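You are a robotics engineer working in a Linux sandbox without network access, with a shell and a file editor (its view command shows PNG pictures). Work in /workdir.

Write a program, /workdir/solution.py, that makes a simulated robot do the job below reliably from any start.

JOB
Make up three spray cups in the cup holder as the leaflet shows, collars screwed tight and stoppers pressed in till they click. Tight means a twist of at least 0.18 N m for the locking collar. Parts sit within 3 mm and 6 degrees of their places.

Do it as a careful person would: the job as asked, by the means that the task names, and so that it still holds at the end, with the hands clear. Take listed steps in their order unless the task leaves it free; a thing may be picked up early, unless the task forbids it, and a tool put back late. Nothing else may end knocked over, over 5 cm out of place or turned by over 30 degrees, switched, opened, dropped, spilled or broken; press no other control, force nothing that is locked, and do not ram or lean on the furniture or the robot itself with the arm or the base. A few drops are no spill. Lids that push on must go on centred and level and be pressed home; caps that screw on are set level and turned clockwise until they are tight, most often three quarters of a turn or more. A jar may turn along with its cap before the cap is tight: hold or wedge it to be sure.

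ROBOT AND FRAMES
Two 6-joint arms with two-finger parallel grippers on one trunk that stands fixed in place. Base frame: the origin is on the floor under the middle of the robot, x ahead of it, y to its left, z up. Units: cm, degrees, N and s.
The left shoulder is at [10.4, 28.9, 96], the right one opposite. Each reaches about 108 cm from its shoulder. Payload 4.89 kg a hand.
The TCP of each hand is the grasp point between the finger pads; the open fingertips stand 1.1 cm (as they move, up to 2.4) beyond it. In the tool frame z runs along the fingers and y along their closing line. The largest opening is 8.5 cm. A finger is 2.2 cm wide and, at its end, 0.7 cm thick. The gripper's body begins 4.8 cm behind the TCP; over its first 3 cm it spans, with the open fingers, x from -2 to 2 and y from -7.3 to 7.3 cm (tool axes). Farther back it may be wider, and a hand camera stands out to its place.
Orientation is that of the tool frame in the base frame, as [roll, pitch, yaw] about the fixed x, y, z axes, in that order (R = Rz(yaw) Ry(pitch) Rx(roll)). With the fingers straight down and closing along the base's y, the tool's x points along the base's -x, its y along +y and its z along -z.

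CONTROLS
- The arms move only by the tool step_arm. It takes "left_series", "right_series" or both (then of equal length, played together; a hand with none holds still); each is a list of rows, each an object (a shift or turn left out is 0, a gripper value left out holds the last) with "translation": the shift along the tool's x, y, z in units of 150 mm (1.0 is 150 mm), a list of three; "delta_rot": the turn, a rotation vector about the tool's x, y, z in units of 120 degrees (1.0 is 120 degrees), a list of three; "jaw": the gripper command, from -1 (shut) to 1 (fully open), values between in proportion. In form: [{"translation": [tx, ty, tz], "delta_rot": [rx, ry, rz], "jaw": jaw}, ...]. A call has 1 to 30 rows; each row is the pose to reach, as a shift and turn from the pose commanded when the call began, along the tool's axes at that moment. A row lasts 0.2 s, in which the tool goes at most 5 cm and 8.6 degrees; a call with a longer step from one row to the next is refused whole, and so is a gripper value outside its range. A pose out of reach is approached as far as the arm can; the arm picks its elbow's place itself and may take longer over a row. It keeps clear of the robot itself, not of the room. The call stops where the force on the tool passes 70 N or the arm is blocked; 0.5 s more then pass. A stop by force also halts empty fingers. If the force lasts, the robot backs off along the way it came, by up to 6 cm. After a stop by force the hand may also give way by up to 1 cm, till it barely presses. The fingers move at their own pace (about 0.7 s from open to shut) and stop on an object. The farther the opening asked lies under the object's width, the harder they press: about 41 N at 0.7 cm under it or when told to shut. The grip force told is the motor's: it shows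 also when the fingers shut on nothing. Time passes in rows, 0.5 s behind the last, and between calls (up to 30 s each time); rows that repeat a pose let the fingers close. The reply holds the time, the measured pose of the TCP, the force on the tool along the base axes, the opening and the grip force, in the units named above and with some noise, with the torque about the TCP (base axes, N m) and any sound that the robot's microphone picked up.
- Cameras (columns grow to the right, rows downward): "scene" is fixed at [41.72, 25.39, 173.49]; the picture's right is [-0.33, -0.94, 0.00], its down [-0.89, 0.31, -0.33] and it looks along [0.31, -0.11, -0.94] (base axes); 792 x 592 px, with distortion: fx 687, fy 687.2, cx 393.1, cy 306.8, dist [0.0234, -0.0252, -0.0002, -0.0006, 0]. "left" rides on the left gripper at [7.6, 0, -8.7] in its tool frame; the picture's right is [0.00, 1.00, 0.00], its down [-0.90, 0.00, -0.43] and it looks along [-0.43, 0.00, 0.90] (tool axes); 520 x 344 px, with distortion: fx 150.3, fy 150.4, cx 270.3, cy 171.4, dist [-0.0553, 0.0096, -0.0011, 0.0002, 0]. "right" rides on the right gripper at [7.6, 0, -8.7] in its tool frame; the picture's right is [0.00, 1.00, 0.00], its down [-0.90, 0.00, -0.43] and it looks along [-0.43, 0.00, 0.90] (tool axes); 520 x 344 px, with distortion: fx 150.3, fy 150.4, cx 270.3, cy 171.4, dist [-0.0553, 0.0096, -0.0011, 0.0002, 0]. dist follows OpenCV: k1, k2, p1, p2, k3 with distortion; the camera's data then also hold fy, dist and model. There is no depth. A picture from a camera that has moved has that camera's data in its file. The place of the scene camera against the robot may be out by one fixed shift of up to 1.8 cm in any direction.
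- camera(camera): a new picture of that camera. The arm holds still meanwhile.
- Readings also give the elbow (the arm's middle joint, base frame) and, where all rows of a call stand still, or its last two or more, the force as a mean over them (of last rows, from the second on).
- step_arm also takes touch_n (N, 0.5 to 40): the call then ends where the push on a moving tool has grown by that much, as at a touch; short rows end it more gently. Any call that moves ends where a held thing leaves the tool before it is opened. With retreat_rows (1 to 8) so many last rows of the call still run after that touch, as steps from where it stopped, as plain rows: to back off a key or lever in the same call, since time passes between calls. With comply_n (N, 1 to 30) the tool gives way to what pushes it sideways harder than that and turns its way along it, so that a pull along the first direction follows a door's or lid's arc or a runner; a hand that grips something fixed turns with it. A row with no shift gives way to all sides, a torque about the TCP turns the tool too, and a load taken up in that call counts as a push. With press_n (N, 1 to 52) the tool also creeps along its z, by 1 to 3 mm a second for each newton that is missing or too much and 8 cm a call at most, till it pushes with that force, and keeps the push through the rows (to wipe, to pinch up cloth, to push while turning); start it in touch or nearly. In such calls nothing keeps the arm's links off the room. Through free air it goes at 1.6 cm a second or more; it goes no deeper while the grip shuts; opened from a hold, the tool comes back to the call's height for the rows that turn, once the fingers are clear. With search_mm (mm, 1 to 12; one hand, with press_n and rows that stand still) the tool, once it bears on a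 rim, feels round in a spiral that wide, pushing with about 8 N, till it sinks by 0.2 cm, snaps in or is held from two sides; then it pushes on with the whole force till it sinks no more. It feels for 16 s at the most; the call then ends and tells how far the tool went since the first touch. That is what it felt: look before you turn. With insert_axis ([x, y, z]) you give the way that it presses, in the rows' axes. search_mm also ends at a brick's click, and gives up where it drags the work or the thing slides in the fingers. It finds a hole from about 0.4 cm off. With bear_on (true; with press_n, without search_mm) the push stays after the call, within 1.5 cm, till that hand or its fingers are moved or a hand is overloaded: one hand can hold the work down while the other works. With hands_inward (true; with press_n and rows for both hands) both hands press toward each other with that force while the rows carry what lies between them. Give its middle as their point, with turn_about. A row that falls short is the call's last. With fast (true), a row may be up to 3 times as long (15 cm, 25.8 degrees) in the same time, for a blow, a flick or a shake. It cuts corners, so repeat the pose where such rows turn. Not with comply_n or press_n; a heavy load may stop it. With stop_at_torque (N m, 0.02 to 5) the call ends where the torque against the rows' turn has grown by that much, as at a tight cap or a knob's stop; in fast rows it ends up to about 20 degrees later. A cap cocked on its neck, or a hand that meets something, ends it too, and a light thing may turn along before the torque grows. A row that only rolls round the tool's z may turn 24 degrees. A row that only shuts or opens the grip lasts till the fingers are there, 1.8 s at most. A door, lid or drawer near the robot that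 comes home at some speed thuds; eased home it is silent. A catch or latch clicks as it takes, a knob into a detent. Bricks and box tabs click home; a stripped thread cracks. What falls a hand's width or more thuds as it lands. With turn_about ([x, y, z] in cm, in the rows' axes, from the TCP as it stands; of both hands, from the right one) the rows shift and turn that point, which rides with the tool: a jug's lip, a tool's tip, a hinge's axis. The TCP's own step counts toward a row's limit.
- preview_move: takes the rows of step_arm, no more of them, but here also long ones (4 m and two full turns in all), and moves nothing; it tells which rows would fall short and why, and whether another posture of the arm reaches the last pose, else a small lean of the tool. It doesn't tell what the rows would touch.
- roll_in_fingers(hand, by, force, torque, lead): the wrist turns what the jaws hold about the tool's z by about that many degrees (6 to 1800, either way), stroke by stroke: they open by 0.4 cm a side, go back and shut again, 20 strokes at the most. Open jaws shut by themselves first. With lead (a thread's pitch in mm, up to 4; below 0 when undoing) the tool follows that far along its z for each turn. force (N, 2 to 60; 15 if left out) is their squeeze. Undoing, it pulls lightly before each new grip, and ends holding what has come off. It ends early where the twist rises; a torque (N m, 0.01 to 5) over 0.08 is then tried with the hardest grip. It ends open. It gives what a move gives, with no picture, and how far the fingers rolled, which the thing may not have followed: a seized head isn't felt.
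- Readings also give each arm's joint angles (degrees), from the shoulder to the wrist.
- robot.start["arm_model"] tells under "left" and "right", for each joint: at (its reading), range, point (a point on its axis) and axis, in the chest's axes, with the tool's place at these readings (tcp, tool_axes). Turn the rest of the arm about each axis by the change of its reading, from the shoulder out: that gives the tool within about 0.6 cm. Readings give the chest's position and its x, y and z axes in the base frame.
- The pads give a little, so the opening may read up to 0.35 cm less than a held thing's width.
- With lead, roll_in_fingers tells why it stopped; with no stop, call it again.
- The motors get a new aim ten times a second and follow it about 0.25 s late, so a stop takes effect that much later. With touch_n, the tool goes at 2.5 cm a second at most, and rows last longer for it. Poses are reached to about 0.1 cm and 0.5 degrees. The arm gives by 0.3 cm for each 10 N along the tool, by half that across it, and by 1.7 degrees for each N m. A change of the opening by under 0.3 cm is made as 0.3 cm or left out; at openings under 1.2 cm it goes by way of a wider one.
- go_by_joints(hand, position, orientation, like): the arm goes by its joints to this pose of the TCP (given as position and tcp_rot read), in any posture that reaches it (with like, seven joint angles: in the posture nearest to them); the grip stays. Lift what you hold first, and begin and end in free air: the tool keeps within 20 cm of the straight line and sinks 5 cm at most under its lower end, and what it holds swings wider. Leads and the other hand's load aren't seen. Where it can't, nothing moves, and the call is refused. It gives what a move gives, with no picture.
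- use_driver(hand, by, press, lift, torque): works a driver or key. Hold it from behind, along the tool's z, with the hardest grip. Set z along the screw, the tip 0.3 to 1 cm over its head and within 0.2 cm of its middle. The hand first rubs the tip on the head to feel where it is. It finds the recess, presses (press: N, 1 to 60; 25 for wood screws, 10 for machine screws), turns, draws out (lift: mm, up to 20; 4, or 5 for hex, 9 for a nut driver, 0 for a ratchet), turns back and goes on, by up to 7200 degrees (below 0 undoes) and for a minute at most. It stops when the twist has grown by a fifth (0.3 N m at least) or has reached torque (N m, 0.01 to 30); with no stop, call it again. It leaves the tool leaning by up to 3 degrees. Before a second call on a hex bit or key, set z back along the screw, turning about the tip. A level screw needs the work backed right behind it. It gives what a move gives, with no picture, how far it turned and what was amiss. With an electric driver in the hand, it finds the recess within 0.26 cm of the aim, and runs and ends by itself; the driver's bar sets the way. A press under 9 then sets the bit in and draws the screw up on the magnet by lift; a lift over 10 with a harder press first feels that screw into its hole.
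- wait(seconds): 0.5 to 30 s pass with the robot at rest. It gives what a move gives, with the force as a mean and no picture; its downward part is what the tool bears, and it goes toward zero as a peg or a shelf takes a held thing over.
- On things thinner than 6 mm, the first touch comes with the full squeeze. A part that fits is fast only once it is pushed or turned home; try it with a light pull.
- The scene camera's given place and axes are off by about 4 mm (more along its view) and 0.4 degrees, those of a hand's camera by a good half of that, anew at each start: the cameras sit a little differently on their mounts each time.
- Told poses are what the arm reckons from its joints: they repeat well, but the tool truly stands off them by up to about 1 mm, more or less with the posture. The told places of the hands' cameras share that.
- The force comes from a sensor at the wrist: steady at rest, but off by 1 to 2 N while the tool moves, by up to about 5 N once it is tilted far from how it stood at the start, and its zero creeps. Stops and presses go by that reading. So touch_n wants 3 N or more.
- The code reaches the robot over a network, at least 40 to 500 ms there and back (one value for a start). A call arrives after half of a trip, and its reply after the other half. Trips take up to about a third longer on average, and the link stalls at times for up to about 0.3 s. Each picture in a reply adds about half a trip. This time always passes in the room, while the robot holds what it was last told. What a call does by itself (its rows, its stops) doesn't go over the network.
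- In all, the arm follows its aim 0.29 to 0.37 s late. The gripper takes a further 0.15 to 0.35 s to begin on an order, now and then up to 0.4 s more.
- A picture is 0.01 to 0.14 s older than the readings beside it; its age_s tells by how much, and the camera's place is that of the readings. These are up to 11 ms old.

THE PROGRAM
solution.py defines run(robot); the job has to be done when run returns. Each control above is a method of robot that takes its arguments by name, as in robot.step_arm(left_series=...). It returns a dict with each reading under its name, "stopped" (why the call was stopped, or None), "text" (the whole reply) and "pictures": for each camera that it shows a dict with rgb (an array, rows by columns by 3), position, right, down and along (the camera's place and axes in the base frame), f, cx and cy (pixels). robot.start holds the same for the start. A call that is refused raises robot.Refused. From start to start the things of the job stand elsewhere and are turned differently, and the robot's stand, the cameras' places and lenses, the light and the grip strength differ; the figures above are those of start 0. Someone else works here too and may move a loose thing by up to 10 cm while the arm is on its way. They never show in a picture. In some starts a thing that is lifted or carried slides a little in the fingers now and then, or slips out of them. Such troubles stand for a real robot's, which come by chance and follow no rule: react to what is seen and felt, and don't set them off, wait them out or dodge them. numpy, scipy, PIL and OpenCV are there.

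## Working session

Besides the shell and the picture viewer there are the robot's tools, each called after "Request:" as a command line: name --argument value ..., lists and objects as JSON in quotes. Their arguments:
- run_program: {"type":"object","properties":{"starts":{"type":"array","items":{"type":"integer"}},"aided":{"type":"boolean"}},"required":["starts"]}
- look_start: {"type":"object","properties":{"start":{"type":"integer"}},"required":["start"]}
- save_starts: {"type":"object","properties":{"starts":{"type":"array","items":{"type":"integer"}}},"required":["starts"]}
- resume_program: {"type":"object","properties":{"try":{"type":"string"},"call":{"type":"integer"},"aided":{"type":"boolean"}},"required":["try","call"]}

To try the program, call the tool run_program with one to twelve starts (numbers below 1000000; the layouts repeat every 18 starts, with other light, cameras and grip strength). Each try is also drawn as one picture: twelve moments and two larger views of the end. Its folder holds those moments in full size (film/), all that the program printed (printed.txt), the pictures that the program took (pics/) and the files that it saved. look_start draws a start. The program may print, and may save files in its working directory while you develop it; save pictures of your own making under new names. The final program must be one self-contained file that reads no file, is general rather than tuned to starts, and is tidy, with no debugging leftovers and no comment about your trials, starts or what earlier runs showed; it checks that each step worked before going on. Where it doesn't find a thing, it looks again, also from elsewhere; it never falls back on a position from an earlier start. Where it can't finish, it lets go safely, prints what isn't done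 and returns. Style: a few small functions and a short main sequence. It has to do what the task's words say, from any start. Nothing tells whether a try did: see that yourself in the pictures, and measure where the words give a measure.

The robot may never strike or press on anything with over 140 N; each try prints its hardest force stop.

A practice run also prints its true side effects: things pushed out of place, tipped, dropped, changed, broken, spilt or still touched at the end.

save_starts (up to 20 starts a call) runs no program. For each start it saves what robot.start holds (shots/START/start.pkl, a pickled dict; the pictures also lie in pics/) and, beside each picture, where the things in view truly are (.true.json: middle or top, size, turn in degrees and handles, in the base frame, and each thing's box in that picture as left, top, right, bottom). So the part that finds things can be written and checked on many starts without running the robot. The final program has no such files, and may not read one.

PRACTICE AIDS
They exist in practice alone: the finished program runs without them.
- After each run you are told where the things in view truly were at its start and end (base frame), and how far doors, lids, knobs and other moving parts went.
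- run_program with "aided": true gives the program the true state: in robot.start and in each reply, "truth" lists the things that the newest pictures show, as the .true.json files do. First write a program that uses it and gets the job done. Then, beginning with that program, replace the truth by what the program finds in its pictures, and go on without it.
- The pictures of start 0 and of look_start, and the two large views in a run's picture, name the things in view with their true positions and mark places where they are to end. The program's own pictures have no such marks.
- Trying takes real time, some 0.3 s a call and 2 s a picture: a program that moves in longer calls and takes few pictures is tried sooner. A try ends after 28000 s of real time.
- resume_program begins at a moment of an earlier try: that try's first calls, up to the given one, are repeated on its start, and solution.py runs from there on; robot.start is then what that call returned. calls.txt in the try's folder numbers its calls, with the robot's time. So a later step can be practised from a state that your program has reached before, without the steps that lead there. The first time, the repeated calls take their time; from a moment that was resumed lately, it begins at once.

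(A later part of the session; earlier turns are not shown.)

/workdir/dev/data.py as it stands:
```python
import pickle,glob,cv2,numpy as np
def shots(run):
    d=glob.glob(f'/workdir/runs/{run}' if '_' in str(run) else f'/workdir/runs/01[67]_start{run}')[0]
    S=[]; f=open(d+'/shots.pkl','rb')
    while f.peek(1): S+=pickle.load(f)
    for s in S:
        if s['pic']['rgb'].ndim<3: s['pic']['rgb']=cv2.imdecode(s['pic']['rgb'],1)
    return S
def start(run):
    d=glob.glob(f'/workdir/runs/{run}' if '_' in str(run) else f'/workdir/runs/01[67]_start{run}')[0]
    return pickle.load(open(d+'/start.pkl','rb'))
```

```bash
cd /workdir && cat src/e_map.py src/f_plan.py
```

```text
# ---------------------------------------------------------------- the bench

def find_ends(views, middle):
    """The x of the bench's front edge and the y of its left end, where the wall is."""
    points = lattice(middle[0] + np.arange(-40, 8, 0.5), middle[1] + np.arange(-15, 75, 0.5), [BENCH])[:, :, 0]
    seen = votes(views, points)
    ground = seen["ground"] > 0.75 * seen["clear"] + 0.01
    front = np.argmax(ground[:, :100].mean(1) > 0.6)
    return points[front, 0, 0], points[0, np.flatnonzero(ground[front:].mean(0) > 0.4)[-1], 1]


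def find_boards(views, middle, front):
    cells = lattice(np.arange(front, middle[0] + 25, 0.2), middle[1] + np.arange(-60, 60, 0.2), [BOARD])[:, :, 0]
    seen = votes(views, cells)
    wood = ndimage.binary_opening(seen["wood"] > 0.6 * seen["ground"] + 0.2, iterations=2)
    labels, count = ndimage.label(ndimage.binary_dilation(wood, iterations=12))
    for label in range(1, count + 1):
        if np.sum(wood & (labels == label)) > 2500:
            centre, size, bearing = cv2.minAreaRect(cells[wood & (labels == label)][:, :2].astype(np.float32))
            yield Solid(np.array([*centre, BENCH]), [size[0] / 2, size[1] / 2, BOARD - BENCH], turn(bearing * UP))


def find_leaflet(views, middle):
    """The leaflet, which stands behind the holder and leans back."""
    points = lattice(middle[0] + np.arange(5.5, 25, 0.1), middle[1] + np.arange(-16, 11.0), [BENCH])[:, :, 0]
    seen = votes(views, points)
    covered = seen["pale"] > 3 * seen["ground"]
    feet = points[ndimage.minimum_filter1d(covered, 8, axis=0, origin=-4).argmax(0), np.arange(points.shape[1])]
    slope, start = stats.siegelslopes(feet[:, 0], feet[:, 1])
    foot = np.array([start + slope * middle[1], middle[1], BENCH])
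    axes = turn(-np.degrees(np.arctan(slope)) * UP) @ turn([0, 27, 0])
    face = lattice([0], np.arange(-40, 40, 0.2), np.arange(6, 14.0))[0]
    seen = votes(views, foot + face @ axes.T)
    covered = seen["pale"] > 2 * seen["ground"]
    labels = ndimage.label(ndimage.binary_closing(covered.mean(1) > 0.4, iterations=8))[0]
    right, left = face[labels == labels[len(face) // 2], 0, 1][[0, -1]]
    return Solid(foot + axes @ [8, (left + right) / 2, 10], [8, (left - right) / 2, 20.5], axes)


class Bench:
    """What stands where: the fixed things, the loose parts, and the parts that are in the holder."""

    def __init__(self, rings, views):
        self.rings, self.middle = rings, rings[1]
        self.front, self.wall = find_ends(views, self.middle)
        self.leaflet = find_leaflet(views, self.middle)
        self.boards = list(find_boards(views, self.middle, self.front))
        way = unit(rings[2] - rings[0])
        self.plate = Solid(self.middle * [1, 1, 0] + BENCH * UP, [12.5, 4.5, PLATE - BENCH], np.c_[way, np.cross(UP, way), UP])
        self.floors = [Solid(np.array([self.front + 100, 0, 0]), [100, 200, BENCH], np.eye(3)), self.plate, *self.boards]
        self.fixed = [Solid(np.array([0, self.wall + 100, 0]), [200, 100, 200], np.eye(3)), self.leaflet,
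                      *(Solid(ring - UP, [0, 2.75, 1.15], np.eye(3), True) for ring in rings)]
        self.loose, self.sockets, self.stacks = [], [], [[], [], []]

    @property
    def parts(self):
        return self.loose + self.sockets + sum(self.stacks, [])

    def solids(self, without=()):
        """All that stands on the floors."""
        return self.fixed + [solid for part in self.parts if part not in without for solid in part.solids]

    def stack_at(self, part):
        return self.stacks[norm(self.rings - part.foot).argmin()]

    def level(self, points):
        """The height of the floor under the points."""
        return np.max([np.where(floor.gaps(points)[0] < 0, floor.centre[2] + floor.half[2], BENCH) for floor in self.floors], 0)

    def top(self, index):
        return max([RING + 0.15] + [part.foot[2] + part.kind.height for part in self.stacks[index]])

    def support(self, points):
        """The height of the floor or the stack under the points."""
        return np.max([self.level(points)] + [self.top(index) * (norm(points[..., :2] - ring[:2]) < 3)
                                              for index, ring in enumerate(self.rings) if self.stacks[index]], 0)

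    def traces(self, kind, views):
        """Points over the bench, and whether the views show something of that kind's colour at them."""
        cells = lattice(np.arange(self.front + 0.6, self.middle[0] + 22, 0.4),
                        np.arange(self.middle[1] - 56, self.wall - 1.5, 0.4), [0])[:, :, 0]
        level = self.support(cells)
        cells[..., 2] = level + min(kind.radius, 0.6 * kind.height)
        seen = votes(views, cells)
        against = seen["wood" if kind is SOCKET else "ground"] * (4 if kind.colour == "pale" else 2)
        solid = seen[kind.colour] > np.maximum(against, 1.2)
        solid &= (self.leaflet.distance(cells) > 1) & ((self.plate.gaps(cells)[0] > 0) | (kind.colour != "pale"))
        return cells, solid & ((level == BOARD) | (kind is not SOCKET))

    def find(self, kind, views, found):
        """Adds the parts of this kind's colour that the views show."""
        cells, solid = self.traces(kind, views)
        spread = norm(lattice(*[np.arange(-7, 8) * 0.4] * 2))
        stamp = (spread >= kind.hole) & (spread < 0.9 * kind.radius)
        for _ in range(25):
            rivals = [p for p in found if p.kind.colour == kind.colour or (kind is SOCKET and p.kind is not STOPPER)]
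            for body in sum((part.solids for part in rivals), []):
                solid[solid] = body.distance(cells[solid]) > 0.3 * kind.radius
            share = ndimage.gaussian_filter(cv2.filter2D(solid * 1.0, -1, stamp / stamp.sum()), 0.7)
            if share.max() < 0.3:
                break
            centre = cells.reshape(-1, 3)[share.argmax()]
            nearest = sorted(views, key=lambda view: norm(view.position - centre) + 50 * ~view.clear(view.pixels(centre)))[:5]
            part = identify(LINER if kind is CUP else kind, centre, self.support(centre), nearest, found)
            if kind is CUP:
                part = identify(LINER if whiteness(part, nearest) > 0.25 else CUP, part.centre, self.support(centre), nearest, found)
            solid &= norm(cells - centre) > 0.9 * kind.radius
            if part.match > 0.36 and part.centre[0] > self.front and self.leaflet.distance(part.centre) > 0.7 * kind.radius and all(
                    norm(part.centre - p.centre) > 0.6 * (kind.radius + p.kind.radius) for p in rivals):
                found.append(part)

    def find_parts(self, views):
        found = sum(self.stacks, [])
        for kind in CUP, LID, COLLAR, STOPPER, SOCKET:
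            self.find(kind, views, found)
        self.loose = [part for part in found if part.kind is not SOCKET and part not in sum(self.stacks, [])]
        self.sockets = [part for part in found if part.kind is SOCKET]

    @property
    def complete(self):
        return all(sum(part.kind is kind for part in self.parts) >= 3 for kind in KINDS)


# ---------------------------------------------------------------- grips and ways

@dataclass(frozen=True)
class Grip:
    """A hold on a part: the fingers' lean from its axis, how far their tips reach past the axis and at what
    height, the width between the pads, the hand's turn about the fingers, and how much it is to be avoided."""
    lean: float
    past: float
    height: float
    width: float
    twist: float = 0
    cost: float = 0

    def poses(self, part):
        """The tool's positions and axes for this hold, from all round the part."""
        around = frame(part.axis) @ turn(np.outer(np.arange(0, 360, 10), UP))
        axes = around @ turn([0, -self.lean, 0]) @ DOWN @ turn([0, 0, self.twist])
        return part.foot + around @ [self.past, 0, self.height] - tip_length(self.width) * axes[..., 2], axes


def from_above(width, *rows):
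    """Holds from which a part can be set upright; the steeper the better."""
    return [Grip(lean, past, height, width, twist, lean / 30) for lean, past, height in rows for twist in (0, 180)]


def from_aside(depth, *rows, twist=0):
    """Holds for a part that lies, in which the pads' corners reach so deep past its axis."""
    return [Grip(lean, depth - 1.1 * abs(np.cos(np.radians(lean))), height, width, twist + flip, cost)
            for lean, height, width, cost in rows for flip in (0, 180)]


GRIPS = {
    CUP: from_above(5, (0, 0, 6), (15, 0, 6.1), (30, 0.2, 6.2), (45, 0.4, 6.2), (55, 0.6, 6.3))
    + from_aside(1.3, (70, 3.5, 4.75, 0.3), (87, 3.8, 4.75, 0), (105, 4.5, 4.75, 0.3), (120, 4.5, 4.75, 0.5), (135, 1.5, 4.5, 0.5)),
    LINER: from_above(5, (0, 0, 6), (15, 0, 6), (30, 0.2, 6), (45, 0.4, 6), (55, 0.6, 6.1))
    + from_aside(1.2, (70, 3.5, 4.1, 0.3), (84, 3.8, 4.1, 0), (105, 4.5, 4.1, 0.3), (120, 4.5, 4.1, 0.5), (135, 1.5, 3.9, 0.5)),
    LID: from_above(1.7, (0, 0, 2.6), (15, 0, 2.7), (30, 0.2, 2.85), (45, 0.35, 3.1)) + from_aside(1, (85, 1.2, 4.95, 0)),
    COLLAR: from_above(5.8, (0, 0, 0.4), (15, 0.1, 0.55), (30, 0.3, 0.8), (45, 0.5, 1.05)) + from_aside(1, (122, 0.5, 5.8, 0)),
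    STOPPER: from_above(1.4, (0, 0, 1.45), (15, 0, 1.55), (30, -0.1, 1.65), (45, -0.2, 1.55))
    + from_aside(0.62, (99, 2.45, 1.4, 0), (99, 1.5, 1.75, 0.3), (99, 0.5, 1.75, 0.6), (75, 0.3, 1.75, 0.6), (120, 1.9, 1.75, 0.5),
                 (140, 1.6, 1.75, 0.5)) + from_aside(0.7, (99, 1.24, 2.5, 2), twist=90),
}
SLACK, BACK = 0.9, 5.0


def hand_shape(opening, load=None):
    """Balls (middles in the tool frame, radii) that stand for the hand and for what it carries."""
    boxes = finger_boxes(opening) + [((6.3, 9.9), (-1.8, 1.8), (-11.6, -8)), ((-6, -3.7), (-2, 2), (-12, -8))]
    balls = [[0, 0, z, 4.5] for z in (-12.5, -15, -18, -21)]
    for box in boxes:
        behind = tip_length(opening) - box[2][1]
        step, margin = (0.55, 0) if behind < 0.1 else (1.2, 0.1) if behind < 1 else (2, 0.4)
        balls += lattice(*(np.linspace(a, b, round((b - a) / step) + 1) for a, b in box), [margin]).reshape(-1, 4).tolist()
    for height, radius in np.reshape(load.kind.slices, (-1, 2)) if load else ():
        rim = load.foot + (radius * heading(np.arange(0, 360, 30)) + height * UP) @ frame(load.axis).T
        balls += np.pad(rim, ((0, 0), (0, 1))).tolist()
    return np.array(balls)


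def clearance(arm, positions, axes, shape, solids):
    """For each pose, the least gap between the solids and the hand or wrist."""
    end, link = arm.wrist(positions, axes[..., 2])
    centre = positions - 24.2 * axes[..., 2]
    points = np.concatenate([positions[:, None] + shape[:, :3] @ axes.transpose(0, 2, 1),
                             np.stack([centre, centre - 10 * link, end], 1)], 1)
    radii = np.r_[shape[:, 3], 6, 6, 6]
    near = [solid for solid in solids if solid.distance(positions).min() < 25 or solid.distance(end).min() < 12]
    return np.min([(solid.distance(points) - radii).min(1) for solid in near], 0, initial=20)


def ways(bench, arms, part, grips, without=()):
    """For each arm and grip that can hold the part as it stands: the cost and the tool's pose of the best way."""
    solids, best = bench.solids([part, *without]), {}
    for arm, grip in itertools.product(arms, grips):
        positions, axes = grip.poses(part)
        free = arm.reaches(positions, axes) & arm.reaches(positions + 8 * UP, axes)
        free &= arm.reaches(positions - BACK * axes[..., 2], axes) & (abs(axes[:, 2, 1]) < 0.5)
        if not free.any() or (part.foot[1] - bench.middle[1]) * arm.side < -14:
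            continue
        positions, axes = positions[free], axes[free]
        shape = hand_shape(grip.width + SLACK) + [0, 0, tip_length(grip.width) - tip_length(grip.width + SLACK), 0]
        gap = clearance(arm, positions, axes, shape, solids)
        costs = (grip.cost + angle(axes[..., 2], -UP) / 60 + 2 * abs(axes[:, 2, 1]) + abs(arm.roll(positions, axes)) / 300
                 + ramp(arm.stretch(positions, axes[..., 2]), 72, 80) + 2 * ramp(gap, 0.5, 0) + 0.5 * ramp(gap, 2.5, 0))
        costs[(gap < 0.05) | (clearance(arm, positions, axes, shape, bench.floors) < 0.08)] = np.inf
        if costs.min() < np.inf:
            best[arm, grip] = costs.min(), (positions[costs.argmin()], axes[costs.argmin()])
    return best


@dataclass
class Move:
    """A way to carry a part to a goal, with the tool's poses at both ends."""
    cost: float
    arm: Arm
    grip: Grip
    part: Part
    goal: Part
    start: tuple
    end: tuple


def moves(part, starts, goal, ends):
    return [Move(starts[key][0] + ends[key][0], *key, part, goal, starts[key][1], ends[key][1]) for key in starts if key in ends]


def free_spots(bench, part, near):
    """Level places with room round them where the part can be laid down, the nearest first and well apart."""
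    spots = lattice(np.arange(bench.front + 8, bench.middle[0] + 6, 2), bench.middle[1] + np.arange(-40, 41, 2), [0]).reshape(-1, 3)
    spots[:, 2] = bench.level(spots)
    level = np.ptp(bench.level(spots[:, None] + 4.5 * heading(np.arange(0, 360, 30))), axis=1) == 0
    room = np.min([solid.distance(spots + 0.5 * UP) for solid in bench.solids([part])], 0)
    spots = spots[level & (room > part.kind.height / 2 + 2.5) & (spots[:, 2] != PLATE)]
    while len(spots):
        spot = spots[norm(spots - near).argmin()]
        spots = spots[norm(spots - spot) > 7]
        yield spot


def plan(bench, arms, seat):
    """The moves that take a loose part to the seat or, failing that, to a place from which it can go there."""
    parts, grips, below = [part for part in bench.loose if part.kind is seat.kind], GRIPS[seat.kind], bench.stack_at(seat)
    ends = ways(bench, arms, seat, grips, below)
    options = [move for part in parts for move in moves(part, ways(bench, arms, part, {g for _, g in ends}), seat, ends)]
    for part in () if options else parts:
        starts = ways(bench, arms, part, grips)
        useful = {grip for _, grip in [*starts, *ends]}
        for spot in itertools.islice(free_spots(bench, part, seat.foot - [11, 0, 0]), 8 if starts else 0):
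            for goal in poses(part.kind, spot, spot[2], LAID[part.kind]):
                between = ways(bench, arms, goal, useful, [part])
                onward = min([move.cost for move in moves(goal, between, seat, ends)], default=np.inf)
                options += [replace(move, cost=move.cost + onward) for move in moves(part, starts, goal, between)]
            if any(move.cost < np.inf for move in options):
                break
    options = [move for move in options if move.cost < np.inf]
    if not options:
        raise Trouble(f"no way to bring a {seat.kind.name} to the holder")
    return options


def route(bench, arm, end, opening):
    """The poses at which a clear way to the end pose bends: it rises, goes across above the parts and comes down."""
    shape = hand_shape(opening, arm.load)
    solids = bench.solids() + [Solid(np.zeros(3), [300, 300, 82.4], np.eye(3))]
    for height in np.arange(84, 112, 1.5):
        bends = [arm.drawn_in(np.maximum(position, [-np.inf, -np.inf, height]), axes) for position, axes in (arm.pose, end)]
        positions, axes = map(np.array, zip(bends[0], *arm.path(*bends, 1.5)))
        if clearance(arm, positions, axes, shape, solids).min() > 0.8:
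            return bends
    raise Trouble(f"no clear way for the {arm.name} arm")
```

```bash
cd /workdir && cat src/g_job.py; cat dev/hooks.py dev/wrap.py dev/mk.sh
```

```text
# ---------------------------------------------------------------- the job

SEAT = {CUP: 75.0, LINER: 75.5, LID: 81.6, COLLAR: 81.72, STOPPER: 84.45}
LAID = {CUP: (87.4, 0), LINER: (84.4, 0), LID: (0, 30), COLLAR: (0, 60), STOPPER: (99,)}
# What shows from above on a stack of 0 to 4 parts: the height, the bright and dark radii, and the least contrast.
MARKS = [(RING, RING_RADII, 0.3), (82.2, (2.42, 2.2, 2.68), 0.08), (82.3, (2.3, 1.95, 2.65), 0.35)] + [(85.2, (0.63, 0.41), 0.2)] * 2
ABOVE = Grip(0, -7.6, 3.5, 6, 180), Grip(20, -3.7, 3.5, 6, 180, 0.3)
SWEEPS = ((-6, 19), (-6, 38), (5, 38), (5, 19)), ((-14, 30), (-1, 41), (1, 28), (2, 6), (-12, 4))
NUDGES = np.array([[0, 0, 0], *0.18 * heading(np.array([0, 180, 60, 240, 120, 300])), [0.42, 0, 0], [-0.42, 0, 0]])
TIGHT = 0.3


class Job:
    """The steps of the job, done with both arms."""

    def __init__(self, robot):
        readings = dict(robot.start)
        self.arms = [Arm(robot, name, readings) for name in ("left", "right")]
        self.bench, self.busy, self.setbacks, self.dice = None, None, 0, np.random.default_rng(0)

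    def other(self, arm):
        return self.arms[arm is self.arms[0]]

    def go(self, arm, position, axes, opening=None):
        """Takes the hand to the pose through free air."""
        bends = route(self.bench, arm, (position, axes), max(opening or 0, arm.opening)) if self.bench else ()
        for pose in *bends, (position, axes):
            if arm.off(*pose) > 0.25 or (opening is not None and abs(opening - arm.opening) > 0.3):
                stopped = arm.move(*pose, opening)
                if stopped or (arm.load and not arm.holds):
                    raise Trouble(stopped or "the part slipped out")
        if arm.off(position, axes) > 0.6:
            raise Trouble(f"the {arm.name} arm fell short")

    def park(self, arm):
        """Takes the hand out of the other's way."""
        self.go(arm, arm.rings[1] * [1, 1, 0] + [-10, 38 * arm.side, 98], DOWN)

    def sweep(self, arm, offsets):
        """Views of the arm's side of the bench."""
        views = []
        for x, y in offsets:
            self.go(arm, *arm.drawn_in(arm.rings[1] * [1, 1, 0] + [x, y * arm.side, 96], DOWN), 8.5)
            views.append(arm.look())
        self.park(arm)
        return views

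    def calibrate(self, arm):
        """Finds the holder and calibrates the arm's camera on its rings; returns the first view."""
        for x, y in (75, 18), (62, 8), (82, 5):
            self.go(arm, *arm.drawn_in(np.array([x, y * arm.side, 106]), DOWN))
            views = [arm.look()]
            rings = find_holder(views[0])
            if rings is not None:
                break
        else:
            raise Trouble("the holder is not in sight")
        place = rings[1] * [1, 1, 0] + [-5, 3 * arm.side, 89]
        self.go(arm, place + 12 * UP, DOWN)
        self.go(arm, place, DOWN)
        for roll in -135, -45, 45, 135:
            arm.roll_to(roll)
            views.append(arm.look())
        arm.roll_to(0)
        arm.mount, arm.rings = calibrate(views, rings)
        self.go(arm, place + 7 * UP, DOWN)
        return views[0]

    def set_up(self):
        for arm in self.arms:
            self.go(arm, np.array([65, 30 * arm.side, 106]), DOWN, 8.5)
        views = []
        for arm in self.arms:
            views += [self.calibrate(arm), *self.sweep(arm, SWEEPS[0])]
        self.bench = Bench(np.mean([arm.rings for arm in self.arms], 0), views)
        self.bench.find_parts(views)

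    def survey(self):
        """Finds the loose parts anew; where one is missing, looks from more places."""
        views = []
        for offsets in SWEEPS:
            for arm in self.arms:
                self.park(self.other(arm))
                views += self.sweep(arm, offsets)
            self.bench.find_parts(views)
            if self.bench.complete:
                return

    def look_down(self, arm, point):
        """A view of the point from straight above, if the hand can get there."""
        options = ways(self.bench, [arm], Part(CUP, point, UP), ABOVE)
        if options:
            self.go(arm, *min(options.values(), key=lambda way: way[0])[1], 7)
            return arm.look()

    def sight(self, arm, index):
        """The middle of the top of the stack, as the arm's camera sees it."""
        height, *mark = MARKS[len(self.bench.stacks[index])]
        expected = np.r_[arm.rings[index, :2], height]
        view = self.look_down(arm, expected)
        centre = view and find_ring(view, expected, *mark)
        if centre is None or norm(centre - expected) > 0.45:
            raise Misplaced("the top of the stack is not as it should be")
        return centre[:2]

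    def approach(self, move):
        """Brings the open hand near the part and looks again; tells whether the part lies as it was thought to."""
        bench, arm, part = self.bench, move.arm, move.part
        position, axes = move.start
        slanted = part.tilt > 20 or angle(axes[:, 2], -UP) > 20
        above = slanted and self.look_down(arm, part.centre + (part.centre[2] - part.lowest) * UP)
        watched = [other for other in bench.loose if norm(other.centre - part.centre) < (0.1 if self.setbacks else 16)]
        if not (above and any(gone(other, above) for other in watched)):
            self.go(arm, position - BACK * axes[:, 2], axes, min(move.grip.width + 2.5, 8.5))
        views = [view for view in (above, arm.look()) if view]
        if any(gone(other, views[0]) for other in watched):
            raise Trouble("a part is no longer where it was")
        others = [other for other in bench.parts if other is not part]
        seen = identify(part.kind, part.centre, bench.support(part.centre), [*views, *part.views][:4], others, part)
        same = norm(seen.centre - part.centre) < 0.6 and angle(seen.axis, part.axis) < 15
        part.foot, part.axis, part.views = seen.foot, seen.axis, seen.views
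        return same

    def pick(self, move):
        arm, part, grip = move.arm, move.part, move.grip
        positions, axes = grip.poses(part)
        nearest = np.einsum("nij,ij->n", axes, move.start[1]).argmax()
        position, axes = positions[nearest], axes[nearest]
        arm.move(position - (BACK - 1) * axes[:, 2], axes, grip.width + SLACK)
        if arm.move(position, axes, pace=0.4, touch_n=6):
            raise Trouble(f"the hand met something at the {part.kind.name}")
        arm.grip(grip.width - 0.8)
        if not arm.holds or abs(arm.opening + part.kind.give - grip.width) > 0.3:
            raise Trouble(f"the {part.kind.name} is not in the fingers as it should be")
        self.bench.loose.remove(part)
        arm.load, arm.errand = part.within(*arm.pose), move
        arm.shift(2 * UP, pace=1)

    def lower(self, arm, goal, axes):
        """Lowers the load until it touches; tells how far above the goal it then is."""
        arm.move(*arm.over(goal, -0.25, axes), pace=0.15, touch_n=4)
        if not arm.holds:
            raise Trouble("the part slipped out")
        return arm.load.moved(*arm.pose).foot[2] - goal.foot[2]

    def release(self, arm):
        arm.grip(arm.errand.grip.width + SLACK)
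        arm.load = None
        arm.shift(UP - BACK * arm.pose[1][:, 2], pace=2)

    def lay_down(self, arm, goal, axes):
        """Sets the load down on the bench, to be taken up again."""
        self.go(arm, *arm.over(goal, 2, axes))
        self.lower(arm, goal, axes)
        self.release(arm)
        self.bench.loose.append(identify(goal.kind, goal.centre, self.bench.level(goal.centre), [arm.look()], (), goal))

    def insert(self, arm, goal, rise, axes):
        """Lowers the load into its seat from so high; where it bears on a rim, tries again a little to the side."""
        self.go(arm, *arm.over(goal, rise, axes))
        for nudge in NUDGES @ frame(unit(np.cross(axes[:, 1], UP)))[:, ::-1].T:
            aim = replace(goal, foot=goal.foot + nudge)
            arm.move(*arm.over(aim, rise, axes), pace=0.5)
            rise = self.lower(arm, aim, axes) + 0.7
            if rise < 1.15:
                return self.release(arm)
            arm.shift(0.7 * UP, pace=0.3)
        raise Trouble(f"the {goal.kind.name} does not go in")

    def bring(self, kind, index):
        """Moves a loose part of this kind onto the stack, or nearer to that end."""
        bench = self.bench
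        seat = Part(kind, np.r_[bench.rings[index, :2], SEAT[kind]], UP)
        move = min(plan(bench, self.arms, seat), key=lambda move: move.cost + self.setbacks * self.dice.random())
        arm = move.arm
        self.park(self.other(arm))
        if move.goal is seat:
            seat.foot[:2] = self.sight(arm, index)
        if not self.approach(move):
            return
        self.pick(move)
        if move.goal is not seat:
            return self.lay_down(arm, move.goal, move.end[1])
        drop = 1.25 + 1.1 * np.sin(np.radians(move.grip.lean)) if kind is LINER else 0
        self.insert(arm, replace(seat, foot=seat.foot + drop * UP), bench.top(index) + 1.3 - SEAT[kind] - drop, move.end[1])
        bench.stacks[index].append(seat)
        self.busy = arm

    def secure(self, index):
        """Finishes the top part of the stack and checks it; one that is misplaced counts as loose again."""
        stack = self.bench.stacks[index]
        try:
            if stack[-1].kind is STOPPER:
                self.press(index)
            elif stack[-1].kind is COLLAR:
                self.screw(index)
            else:
                self.sight(self.busy, index)
        except Misplaced:
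            stack.pop()
            raise

    def install(self, kind, index):
        """Puts a part of this kind in its place on the stack; after a setback it looks again and starts over."""
        self.setbacks, stack = 0, self.bench.stacks[index]
        while self.setbacks < 8:
            try:
                if self.setbacks:
                    self.let_go()
                    self.survey()
                for _ in range(6):
                    if len(stack) == KINDS.index(kind):
                        self.bring(kind, index)
                    if len(stack) > KINDS.index(kind):
                        return self.secure(index)
            except Trouble as trouble:
                print(f"{kind.name} {index + 1}: {trouble}")
            self.setbacks += 1
        raise Trouble(f"{kind.name} {index + 1} could not be put in place")

    def let_go(self):
        """Puts back what a hand still carries, opens the hands and backs them off."""
        for arm in self.arms:
            if arm.load and arm.holds:
                self.lay_down(arm, arm.errand.part, arm.errand.start[1])
            arm.load = None
            if arm.holds and arm.opening > 1:
                arm.grip(arm.opening + 1.2)
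            if arm.pose[0][2] < 88:
                arm.shift(-4 * arm.pose[1][:, 2], touch_n=15)

    def turner(self, index):
        """The arm that comes straight down on the stack with most ease; the other is sent out of its way."""
        arm = min(self.arms, key=lambda arm: arm.stretch(arm.rings[index] + 10 * UP, -UP))
        self.park(self.other(arm))
        return arm

    def turn_collar(self, arm, place, roll, work):
        """Grips the collar with the last joint at that angle, does the work, lets go and gives the work's result."""
        arm.roll_to(roll)
        if arm.move(place, arm.axes_at(place, -UP, roll), pace=0.5, touch_n=8):
            raise Misplaced("the hand met something at the collar")
        arm.grip(0)
        if not 5.5 < arm.opening < 6.1:
            raise Misplaced("the collar is not on its cup")
        result = work()
        arm.grip(7)
        arm.move(place + 2.6 * UP, arm.axes_at(place, -UP, arm.roll(*arm.pose)))
        return result

    def tighten(self, arm, degrees):
        """Turns until the collar resists, then a little further; tells whether the twist was enough."""
        rest = arm.read("moment")[2]
        if arm.spin(degrees, 2, stop_at_torque=0.25):
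            for _ in range(4):
                arm.spin(2.5, 1)
                if abs(arm.read("moment")[2] - rest) > TIGHT:
                    return True
        return False

    def screw(self, index):
        """Runs the collar down with one hand, then tightens it while the other holds the cup."""
        arm = self.turner(index)
        helper = self.other(arm)
        place = np.r_[self.sight(arm, index), 84.05]
        self.go(arm, place + 2.6 * UP, arm.axes_at(place, -UP, 0), 7)
        for degrees in 325, 160:
            self.turn_collar(arm, place, -165, lambda: arm.spin(degrees, 14, press_n=13, stop_at_torque=0.3))
        bearing = -10 * helper.side
        far = arm.roll(place, turn((bearing + 180) * UP) @ DOWN)
        first, last = max(((max(far + k - 35, -168), min(far + k + 35, 168)) for k in (-360, 0, 360)), key=np.diff)
        arm.roll_to(first)
        axes = turn(bearing * UP) @ turn([0, -58, 0]) @ DOWN
        hold = place + helper.rings[index] - arm.rings[index] - 5.35 * UP + 0.3 * heading(bearing) - 2.2 * axes[:, 2]
        self.go(helper, hold - 12 * axes[:, 2], axes, 6.2)
        if helper.move(hold - 5.5 * axes[:, 2], axes) or helper.move(hold, axes, pace=0.5, touch_n=8):
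            raise Trouble("the hand met something at the cup")
        helper.grip(0)
        tight = any(self.turn_collar(arm, place, first, lambda: self.tighten(arm, min(last - first - 10, 58))) for _ in range(16))
        helper.grip(6.2)
        helper.shift(-12 * axes[:, 2], pace=2)
        self.park(helper)
        if not tight:
            raise Trouble("the collar does not get tight")

    def clicked(self):
        """Whether a click has been heard for each stopper that is in a spout."""
        return sum(arm.snaps for arm in self.arms) >= sum(len(stack) == len(KINDS) for stack in self.bench.stacks)

    def press(self, index):
        """Presses the stopper with the shut fingertips until it clicks."""
        arm = self.turner(index)
        place = np.r_[self.bench.stacks[index][-1].foot[:2], 89.35]
        self.go(arm, place + 1.5 * UP, arm.axes_at(place, -UP, 0), 0)
        touched = arm.shift(-2.1 * UP, pace=0.2, touch_n=4)
        for force in 25, 34, 44:
            if touched and not self.clicked():
                arm.step([{}] * 8, press_n=force)
        arm.shift(5 * UP)
        if not self.clicked():
            raise Misplaced("the stopper did not click")


def run(robot):
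    job = Job(robot)
    try:
        job.set_up()
        for kind in KINDS:
            for index in (0, 1, 2) if kind in (CUP, LINER) else (2, 1, 0):
                job.install(kind, index)
    except (Trouble, robot.Refused) as trouble:
        print("Not finished:", trouble)
    with contextlib.suppress(Trouble, robot.Refused):
        job.let_go()
        for arm in job.arms if job.bench else ():
            job.park(arm)


# ---- dev hooks
np.set_printoptions(precision=2,suppress=True,linewidth=200)
_NAMES={CUP:'outer cup',LINER:'cup liner',LID:'strainer lid',COLLAR:'locking collar',STOPPER:'spout stopper'}
def _t(p):
    c=[t for t in PROXY.truth or [] if t['name']==_NAMES[p.kind]]
    if not c: return '-'
    t=min(c,key=lambda t:norm(p.centre-t['centre'])); return f"err {p.centre-t['centre']} tilt {p.tilt:.0f}/{t['tilt']}"
def _hook(cls,name,before=None,after=None):
    f=getattr(cls,name) if cls else globals()[name]
    def g(*a,**k):
        old=PROXY.tag; PROXY.tag=name
        if before: before(*a,**k)
        try: r=f(*a,**k)
        finally: PROXY.tag=old
        if after: after(r,*a,**k)
        return r
    setattr(cls,name,g) if cls else globals().__setitem__(name,g)
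def _n(*a): PROXY.note(f"t{PROXY.last['clock']:.0f} c{PROXY.n}",*a)
def _pose(arm,p): return f"tilt {angle(p[1][:,2],-UP):.0f} roll {arm.roll(*p):.0f}"
def _plan(j,m): _n('PLAN',m.part.kind.name,m.part.centre,f'{m.part.tilt:.0f}',m.arm.name,'lean',m.grip.lean,'h',m.grip.height,'tw',m.grip.twist,f'cost {m.cost:.1f}','|',_pose(m.arm,m.start),'->',m.goal.centre,_pose(m.arm,m.end),'' if norm(j.bench.rings[:,:2]-m.goal.foot[:2]).min()<1 else 'STAGE')
_hook(Bench,'find_parts',after=lambda r,b,v:_n('FOUND',' '.join(f"{k.name}:{sum(p.kind is k for p in b.loose)}" for k in KINDS),'sock',len(b.sockets),'minmatch',round(min([p.match for p in b.loose],default=0),2)))
def _ring(c,view,guess,radii=RING_RADII,least=0):
    PROXY.score=None if c is None else round(float(ring_scores(view,c[None],radii)[0][0]),2)
_hook(None,'find_ring',after=_ring)
_hook(Job,'sight',after=lambda c,j,arm,i:_n('sight',arm.name,i,len(j.bench.stacks[i]),c-arm.rings[i,:2],PROXY.score,_t(replace(j.bench.stacks[i][-1],foot=np.r_[c[:2],j.bench.stacks[i][-1].foot[2]])) if j.bench.stacks[i] else arm.rings[i]))
_hook(Job,'approach',before=_plan,after=lambda r,j,m:_n('approach',r,f'{m.part.match:.2f}',_t(m.part)))
_hook(Job,'pick',after=lambda r,j,m:_n('picked',round(m.arm.opening+m.part.kind.give-m.grip.width,2),m.arm.read('finger_force')))
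def _pre(j,a,*k):
    if PROXY.truth is not None: PROXY.camera(camera=a.name); _n('load',_t(a.load.moved(*a.pose)))
_hook(Job,'lower',before=_pre,after=lambda r,j,a,g,*k:_n('lowered short',np.round(r,2),'F',a.read('contact_force'),'BLOCKED' if r>.45 else ''))
_hook(Job,'tighten',after=lambda r,j,a,d:_n('tighten',r,a.read('moment')[2]))
_hook(Job,'screw',after=lambda r,j,i:_n('screwed'))
_hook(Job,'press',after=lambda r,j,i:_n('pressed'))
_hook(Job,'survey'); _hook(Job,'set_up'); _hook(Job,'lay_down')
_print=print
def print(*a,**k):
    _print(*a,**k)
    if 'file' not in k: _n('PRINT',*a)


# ---- dev wrapper
import pickle as _pk, time as _time, traceback as _tb
class _Proxy:
    def __init__(s,robot):
        s.r=robot; s.start=robot.start; s.Refused=robot.Refused; s.log=open('log.txt','w'); s.shots=open('shots.pkl','wb'); s.k=0; s.last=dict(robot.start); s.n=0; s.truth=robot.start.get('truth'); s.t0=_time.time(); s.tag=''
    def note(s,*a): print('#',*a,file=s.log,flush=True)
    def __getattr__(s,name):
        def f(**k):
            r=getattr(s.r,name)(**k); s.n+=1
            s.last.update({a:b for a,b in r.items() if a!='pictures'})
            if r.get('truth'): s.truth=r['truth']
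            l=s.last
            if name=='camera':
                pic=dict(r['pictures'][k['camera']]); pic['rgb']=cv2.imencode('.png',pic['rgb'])[1]
                _pk.dump([dict({a:b for a,b in l.items() if a not in('pictures','text','arm_model')},pic=pic,cam=k['camera'],n=s.n,tag=s.tag)],s.shots); s.shots.flush(); s.k+=1
                print(s.n,'camera',k['camera'],'shot',s.k-1,file=s.log,flush=True)
            else:
                hs=[h for h in('left','right') if h+'_series' in k or k.get('hand')==h] or ['left','right']
                extra=[x[:110] for x in r['text'].split('\n') if not x.startswith(('left_','right_','chest','clock','left j','right j'))]
                for h in hs:
                    print(s.n,f"t{l['clock']} r{_time.time()-s.t0:.0f}",h[0].upper(),len(k.get(h+'_series',[])),{a:(np.round(b,2).tolist() if a=='insert_axis' else b) for a,b in k.items() if 'series' not in a} or '',l[h+'_position'],l[h+'_tcp_rot'],'F',l[h+'_contact_force'],'M',l[h+'_moment'],'o',l[h+'_opening'],l[h+'_finger_force'],*extra,file=s.log,flush=True)
            return r
        return f
_run=run
def run(robot):
    global PROXY
    PROXY=_Proxy(robot)
    _pk.dump({a:b for a,b in robot.start.items() if a!='pictures'},open('start.pkl','wb'))
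    _run(PROXY)
    import resource; PROXY.note('END MB',resource.getrusage(0).ru_maxrss//1024)
cd /workdir; cat src/*.py dev/hooks.py dev/wrap.py > solution.py; python -c "import ast;ast.parse(open('solution.py').read())"; cat src/*.py | wc -l
```

```bash
cd /workdir && cat dev/off.py; ls runs/020* | head -30; grep '^#' runs/020_start61/log.txt 2>/dev/null | head -40
```

```text
# offline access to the program's code and to saved shots
import sys,glob,types,time; sys.path.insert(0,'/workdir/dev')
from data import *; from mont import mont
exec(compile(''.join(open(f).read() for f in sorted(glob.glob('/workdir/src/*.py'))),'/tmp/all.py','exec')); open('/tmp/all.py','w').write(''.join(open(f).read() for f in sorted(glob.glob('/workdir/src/*.py'))))
np.set_printoptions(precision=2,suppress=True,linewidth=200)
class Rec:
    def __init__(s,n):
        s.S=shots(n); s.st=start(n); s.rd=dict(s.st); rb=types.SimpleNamespace(start=s.st)
        if 'arm_model' not in s.st: s.st['arm_model']={'left':{'point':[[6,42,0]]},'right':{'point':[[6,-42,0]]}}
        s.arms={k:Arm(rb,k,s.rd) for k in('left','right')}
    def view(s,k):
        sh=s.S[k]; s.rd.update(sh); v=View(sh['pic'],s.arms[sh['cam']]); v.shot=sh; return v
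    def views(s,cam,tag): return [s.view(k) for k,sh in enumerate(s.S) if sh['cam']==cam and sh['tag'].startswith(tag)]
def flip(im): return np.ascontiguousarray(im[::-1,::-1])
def classes(v):
    C=v.colours(lattice(np.arange(344.),np.arange(520.))[...,::-1]); im=np.zeros((344,520,3))
    for k,c in dict(pale=(255,255,255),teal=(0,200,200),yellow=(255,255,0),red=(255,0,0),wood=(120,70,20),dark=(-100,-100,0)).items(): im+=C[k][...,None]*c
    return (np.clip(im,0,255)*(0.3+0.7*C['clear'][...,None])).astype(np.uint8)
NAMES={'outer cup':CUP,'cup liner':LINER,'strainer lid':LID,'locking collar':COLLAR,'spout stopper':STOPPER}
def truths(sh): return [t for t in sh['truth'] if t['name'] in NAMES]
def calibrated(n):
    r=Rec(n); hx,hy=r.S[-1]['holder']; r.rings=np.array([[hx,hy+d,RING] for d in(-8.8,0,8.8)])
    for cam in('left','right'): r.arms[cam].mount,r.arms[cam].rings=calibrate(r.views(cam,'first')+r.views(cam,'calib'),r.rings)
    return r
def draw(v,parts,scale=2,col=(255,0,255)):
    im=cv2.resize(v.lens['rgb'],None,fx=scale,fy=scale,interpolation=cv2.INTER_CUBIC)
    for p in parts:
        for u in v.pixels(p.outline(v.position)[0]): cv2.circle(im,tuple(((u+.5)*scale-.5).round().astype(int).tolist()),0 if scale<3 else 1,col,-1)
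    return im
def crop(v,p,half=45,scale=5,parts=None):
    u=v.pixels(p.centre).round().astype(int); im=draw(v,parts if parts is not None else [p],scale)
    im=np.pad(im,((half*scale,)*2,(half*scale,)*2,(0,0)))
    return flip(im[u[1]*scale:(u[1]+2*half)*scale,u[0]*scale:(u[0]+2*half)*scale])
def replay(run):
    r=Rec(run)
    for cam in('left','right'):
        ks=[k for k,sh in enumerate(r.S) if sh['cam']==cam and sh['tag']=='set_up'][:5]; V=[r.view(k) for k in ks]
        r.arms[cam].mount,r.arms[cam].rings=calibrate(V,find_holder(V[0]))
    return r
def pose_of(sh): return np.array(sh[sh['cam']+'_position']),Rotation.from_euler('xyz',sh[sh['cam']+'_tcp_rot'],degrees=True).as_matrix()
runs/020_start51:
calls.txt
film
film.png
log.txt
pics
printed.txt
shots.pkl
solution.py
start.pkl

runs/020_start52:
calls.txt
film
film.png
log.txt
pics
printed.txt
shots.pkl
solution.py
start.pkl

runs/020_start53:
calls.txt
film
film.png
log.txt
pics
printed.txt
shots.pkl
# t60 c48 FOUND cup:3 liner:3 lid:3 collar:3 stopper:3 sock 3 minmatch 0.61
# t77 c52 sight left 0 0 [-0.07 -0.03] 1.04 [72.93 -9.8  77.25]
# t77 c52 PLAN cup [63.34 13.59 77.59] 0 left lean 0 h 6 tw 180 cost 0.3 | tilt 0 roll 3 -> [72.86 -9.83 78.6 ] tilt 0 roll 1 
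# t83 c55 approach True 0.61 err [ 0.05 -0.03  0.02] tilt 0/0
# t92 c59 picked 0.0 26.1
# t97 c64 load err [ 0.01 -0.01  0.03] tilt 0/1
# t104 c65 lowered short 0.04 F [0.2 0.3 1.7] 
# t112 c70 sight left 0 1 [-0.07 -0.01] 0.23 err [-0.04 -0.01  0.  ] tilt 0/0
# t116 c73 sight left 1 0 [-0.04 -0.07] 1.06 [72.93 -1.   77.25]
# t116 c73 PLAN cup [64.81 27.32 78.81] 0 left lean 0 h 6 tw 0 cost 0.2 | tilt 0 roll -21 -> [72.89 -1.07 78.6 ] tilt 0 roll 37 
# t121 c76 approach True 0.72 err [0.02 0.02 0.02] tilt 0/0
# t129 c80 picked -0.05 26.0
# t134 c82 PRINT cup 2: stopped in row 11 (left hand): the held thing left the tool; the commanded pose is now the measured one
# t159 c101 FOUND cup:1 liner:3 lid:3 collar:3 stopper:3 sock 3 minmatch 0.63
# t198 c123 FOUND cup:1 liner:3 lid:3 collar:3 stopper:3 sock 3 minmatch 0.67
# t214 c127 sight left 1 0 [ 0.   -0.07] 1.05 [72.93 -1.   77.25]
# t214 c127 PLAN cup [69.59 35.72 78.83] 0 left lean 0 h 6 tw 0 cost 0.2 | tilt 0 roll 9 -> [72.93 -1.07 78.6 ] tilt 0 roll 37 
# t220 c130 approach True 0.67 err [-0.01  0.01  0.04] tilt 0/0
# t228 c134 picked -0.05 25.8
# t236 c139 load err [0.02 0.02 0.13] tilt 0/0
# t243 c140 lowered short 0.08 F [0.1 0.4 2.7] 
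# t251 c145 sight left 1 1 [ 0.05 -0.04] 0.26 err [0.08 0.06 0.  ] tilt 0/0
# t251 c145 PRINT cup 3: no way to bring a cup to the holder
# t281 c165 FOUND cup:1 liner:3 lid:3 collar:3 stopper:3 sock 3 minmatch 0.65
# t297 c169 sight left 2 0 [-0.02 -0.05] 1.03 [72.93  7.8  77.25]
# t297 c169 PLAN cup [59.24  8.06 76.27] 87 left lean 30 h 6.2 tw 0 cost 4.0 | tilt 57 roll 124 -> [72.91  7.75 78.6 ] tilt 30 roll -7 
# t309 c177 approach True 0.70 err [0.04 0.04 0.03] tilt 87/87
# t318 c181 picked -0.05 25.5
# t326 c186 load err [-0.07 -0.02  0.05] tilt 0/2
# t333 c187 lowered short 0.09 F [-0.3 -0.5  1.1] 
# t340 c192 sight left 2 1 [ 0.11 -0.03] 0.27 err [ 0.04 -0.03  0.  ] tilt 0/0
# t344 c194 sight left 0 1 [-0.07 -0.01] 0.23 err [-0.04 -0.01  0.  ] tilt 0/0
# t344 c194 PLAN liner [75.38 26.42 78.63] 0 left lean 0 h 6 tw 180 cost 0.6 | tilt 0 roll -55 -> [72.86 -9.81 78.9 ] tilt 0 roll 11 
# t348 c197 approach True 0.88 err [-0.02  0.03  0.05] tilt 0/0
# t356 c201 picked -0.01 7.1
# t362 c205 load err [ 0.05 -0.1   0.09] tilt 0/0
# t374 c207 lowered short -0.29 F [-0.4  1.   0.9] 
# t382 c212 sight left 0 2 [0.02 0.06] 0.78 err [0.05 0.06 0.  ] tilt 0/0
# t385 c214 sight left 1 1 [ 0.04 -0.06] 0.33 err [0.07 0.04 0.  ] tilt 0/0
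# t385 c214 PLAN liner [74.21 18.4  78.61] 0 left lean 0 h 6 tw 180 cost 0.2 | tilt 0 roll 5 -> [72.97 -1.06 78.9 ] tilt 0 roll 17 
```

```bash
cd /workdir && for r in runs/019* runs/020*; do echo "$r: $(grep -c 'left the tool\|slipped' $r/printed.txt)"; grep -B3 'PRINT.*\(left the tool\|slipped\)' $r/log.txt | cut -c1-200; done 2>/dev/null | head -90; cat dev/det.py
```

```text
runs/019_start36: 1
# t940 c438 load 1.41 25.1 err [ 0.07 -0.1  -0.03] tilt 0/2 m0.30 | fit err [ 0.07 -0.1  -0.13] tilt 1/2 m0.50 
439 t942.0 r1453 R 2  [87.71, -28.54, 88.43] [180.0, 15.1, -172.0] F [-0.8, 0.0, 0.5] M [0.03, -0.1, -0.02] o 1.41 25.9
440 t944.0 r1455 R 8  [84.49, -6.39, 89.76] [-179.8, 14.6, -158.3] F [-0.4, -0.5, 0.3] M [0.09, -0.06, 0.0] o 0.51 0.2 heard: thud stopped in row 5 (right hand): the held thing left the tool; the comm
# t944 c440 PRINT stopper 2: stopped in row 5 (right hand): the held thing left the tool; the commanded pose is now the measured one; looking again
runs/019_start39: 0
runs/019_start40: 0
runs/019_start42: 0
runs/019_start44: 0
runs/019_start46: 0
runs/019_start48: 0
runs/019_start49: 1
209 t307.5 r343 L 10 {'touch_n': 5} [66.13, -0.98, 89.23] [-179.8, 51.9, -179.9] F [-0.1, -0.5, 1.5] M [0.04, 0.0, 0.03] o 4.45 8.8 stopped in row 7 (left hand): the force on the tool changed by as mu
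# t308 c209 lowered short 3.55 F [-0.1 -0.5  1.5] err [ 1.34 -0.02 -1.  ] tilt 0/13 BLOCKED
210 t309.0 r345 L 3  [66.08, -0.91, 91.53] [179.4, 51.3, 179.4] F [-0.5, -0.3, 0.0] M [0.03, -0.03, 0.0] o 4.16 0.1 stopped in row 3 (left hand): the held thing left the tool; the commanded pose is no
# t309 c210 PRINT liner 2: the part slipped out; looking again
runs/020_start51: 0
runs/020_start52: 1
# t127 c80 picked -0.08 23.6
81 t128.5 r113 L 2  [69.31, 40.54, 91.43] [179.9, -0.1, -171.6] F [0.6, 0.1, -0.3] M [-0.01, 0.08, 0.01] o 4.89 23.6
82 t130.0 r114 L 9  [73.07, 24.1, 91.52] [179.9, -0.4, 155.9] F [0.2, -0.3, 0.9] M [0.04, 0.03, -0.01] o 4.24 0.1 stopped in row 5 (left hand): the held thing left the tool; the commanded pose is now 
# t130 c82 PRINT cup 2: stopped in row 5 (left hand): the held thing left the tool; the commanded pose is now the measured one
runs/020_start53: 0
runs/020_start56: 0
runs/020_start58: 1
237 t419.6 r369 R 3  [63.01, -18.74, 82.27] [-180.0, 0.1, -170.4] F [0.1, -0.6, -0.2] M [0.07, 0.02, -0.01] o 1.59 24.0
# t420 c237 picked -0.08 24.0
238 t420.8 r370 R 2  [62.97, -18.73, 88.48] [-180.0, 0.0, -170.4] F [0.0, -0.3, -0.6] M [0.04, 0.0, 0.0] o 1.59 0.3
# t421 c238 PRINT lid 2: the part slipped out
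runs/020_start59: 0
runs/020_start60: 3
80 t126.5 r118 L 3  [73.58, 30.98, 85.38] [-180.0, -0.4, 176.1] F [0.0, -0.1, -0.6] M [0.03, 0.01, -0.01] o 4.97 18.3
# t126 c80 picked 0.0 18.3
81 t127.7 r118 L 2  [73.57, 31.0, 91.41] [-180.0, -0.1, 176.1] F [0.2, 0.6, -0.3] M [-0.07, 0.03, 0.0] o 3.89 0.1 stopped in row 2 (left hand): the held thing left the tool; the commanded pose is now 
# t128 c81 PRINT cup 2: stopped in row 2 (left hand): the held thing left the tool; the commanded pose is now the measured one
--
# t177 c111 picked 0.0 18.2
112 t178.3 r161 L 2  [73.64, 31.03, 91.41] [179.8, -0.1, -175.7] F [-0.1, 0.0, -0.7] M [0.01, 0.0, 0.0] o 4.97 17.2
113 t179.9 r162 L 9  [75.49, 19.52, 91.53] [179.7, -0.1, 156.7] F [0.1, 0.6, -0.4] M [-0.09, 0.03, 0.01] o 4.23 0.1 stopped in row 4 (left hand): the held thing left the tool; the commanded pose is no
# t180 c113 PRINT cup 2: stopped in row 4 (left hand): the held thing left the tool; the commanded pose is now the measured one
--
148 t238.4 r214 L 3  [64.26, 27.34, 92.98] [180.0, 56.7, 173.5] F [2.4, -3.2, -2.9] M [0.18, -0.08, 0.34] o 4.88 17.8
149 t242.4 r217 L 16  [78.27, 4.76, 93.13] [180.0, -30.4, -110.1] F [0.1, 0.4, -3.2] M [-0.24, 0.08, 0.03] o 4.88 17.9
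150 t243.8 r218 L 2  [78.19, 4.75, 86.67] [-179.8, -30.4, -109.8] F [-0.1, -0.5, -1.4] M [-0.03, 0.03, 0.01] o 3.91 0.1 stopped in row 2 (left hand): the held thing left the tool; the commanded pose i
# t244 c150 PRINT cup 2: stopped in row 2 (left hand): the held thing left the tool; the commanded pose is now the measured one
runs/020_start61: 1
# t129 c80 picked -0.05 26.0
81 t130.5 r103 L 2  [64.87, 27.3, 91.5] [179.9, -0.1, -161.1] F [0.5, 0.3, -0.2] M [-0.05, 0.08, 0.0] o 4.92 25.2
82 t133.7 r105 L 11  [72.37, 0.7, 91.58] [179.7, 0.2, 125.0] F [-0.7, 1.2, 1.1] M [-0.2, -0.08, 0.01] o 4.03 0.1 stopped in row 11 (left hand): the held thing left the tool; the commanded pose is now 
# t134 c82 PRINT cup 2: stopped in row 11 (left hand): the held thing left the tool; the commanded pose is now the measured one
runs/020_start62: 0
runs/020_start65: 1
193 camera left shot 45
# t341 c193 load err [ 0.05 -0.03  0.11] tilt 0/0
194 t344.8 r280 L 30 {'touch_n': 4} [73.72, 8.54, 89.16] [179.6, -30.0, -139.9] F [-2.8, -0.2, 1.0] M [0.06, -0.37, 0.12] o 4.24 0.1 stopped in row 16 (left hand): the held thing left the tool; the co
# t345 c194 PRINT liner 3: the part slipped out
runs/020_start66: 1
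278 t515.6 r419 R 3  [70.56, -40.1, 81.37] [179.9, -32.0, 89.6] F [0.2, 1.6, 1.2] M [-0.25, 0.05, 0.0] o 0.84 0.1 stopped in row 3 (right hand): the held thing left the tool; the commanded pose is now
# t516 c278 picked -0.83 0.1
279 t516.9 r420 R 2  [70.51, -40.07, 89.98] [179.9, -31.9, 89.6] F [0.2, 1.0, 0.7] M [-0.15, 0.05, 0.0] o 0.84 0.1
# t517 c279 PRINT lid 1: the part slipped out
runs/020_start67: 0
exec(open('/workdir/dev/off.py').read())
import resource
for n in sys.argv[1:]:
    if '_' in n:
        r=replay(n); A=[r.view(k) for k in range(18) if k not in (1,2,3,4,10,11,12,13)]
    else:
        r=calibrated(int(n)); A=sum([r.views(c,'survey')+r.views(c,'first') for c in('left','right')],[])
    t1=time.time(); b=Bench(r.arms['left'].rings,A); t2=time.time()
    b.find_parts(A); P=b.loose; lf=b.leaflet; e=lf.centre-b.middle-lf.axes@[8,0,10]
    T=list({tuple(t['centre']):t for v in A for t in truths(v.shot)}.values()); E=[]
    print(n,'front',(b.front-b.middle[0]).round(1),'wall',(b.wall-b.middle[1]).round(1),'leaf',e[0].round(1),(e[1]+np.array([-1,1])*lf.half[1]).round(1),'boards',[(np.array(d.half[:2])*2).round(1).tolist() for d in b.boards],'t',round(t2-t1,1),round(time.time()-t2,1),'sock',len(b.sockets),'MB',resource.getrusage(0).ru_maxrss//1024)
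    for p in P:
        t=min(T,key=lambda t:norm(p.centre-t['centre'])); e=norm(p.centre-t['centre'])
        bad=e>.35 or NAMES[t["name"]] is not p.kind or abs(p.tilt-t['tilt'])>8
        if bad or p.match<.45: print('   ','FALSE' if e>2 else 'BAD' if bad else 'low',p.kind.name,p.centre.round(1),round(p.tilt),round(p.match,2),*(['|',t['name'],t['centre'],t['tilt']] if e<2 else []))
    for t in T:
        if not any(norm(p.centre-t['centre'])<1.5 for p in P): print('    MISSED',t['name'],t['centre'],t['tilt'])
```

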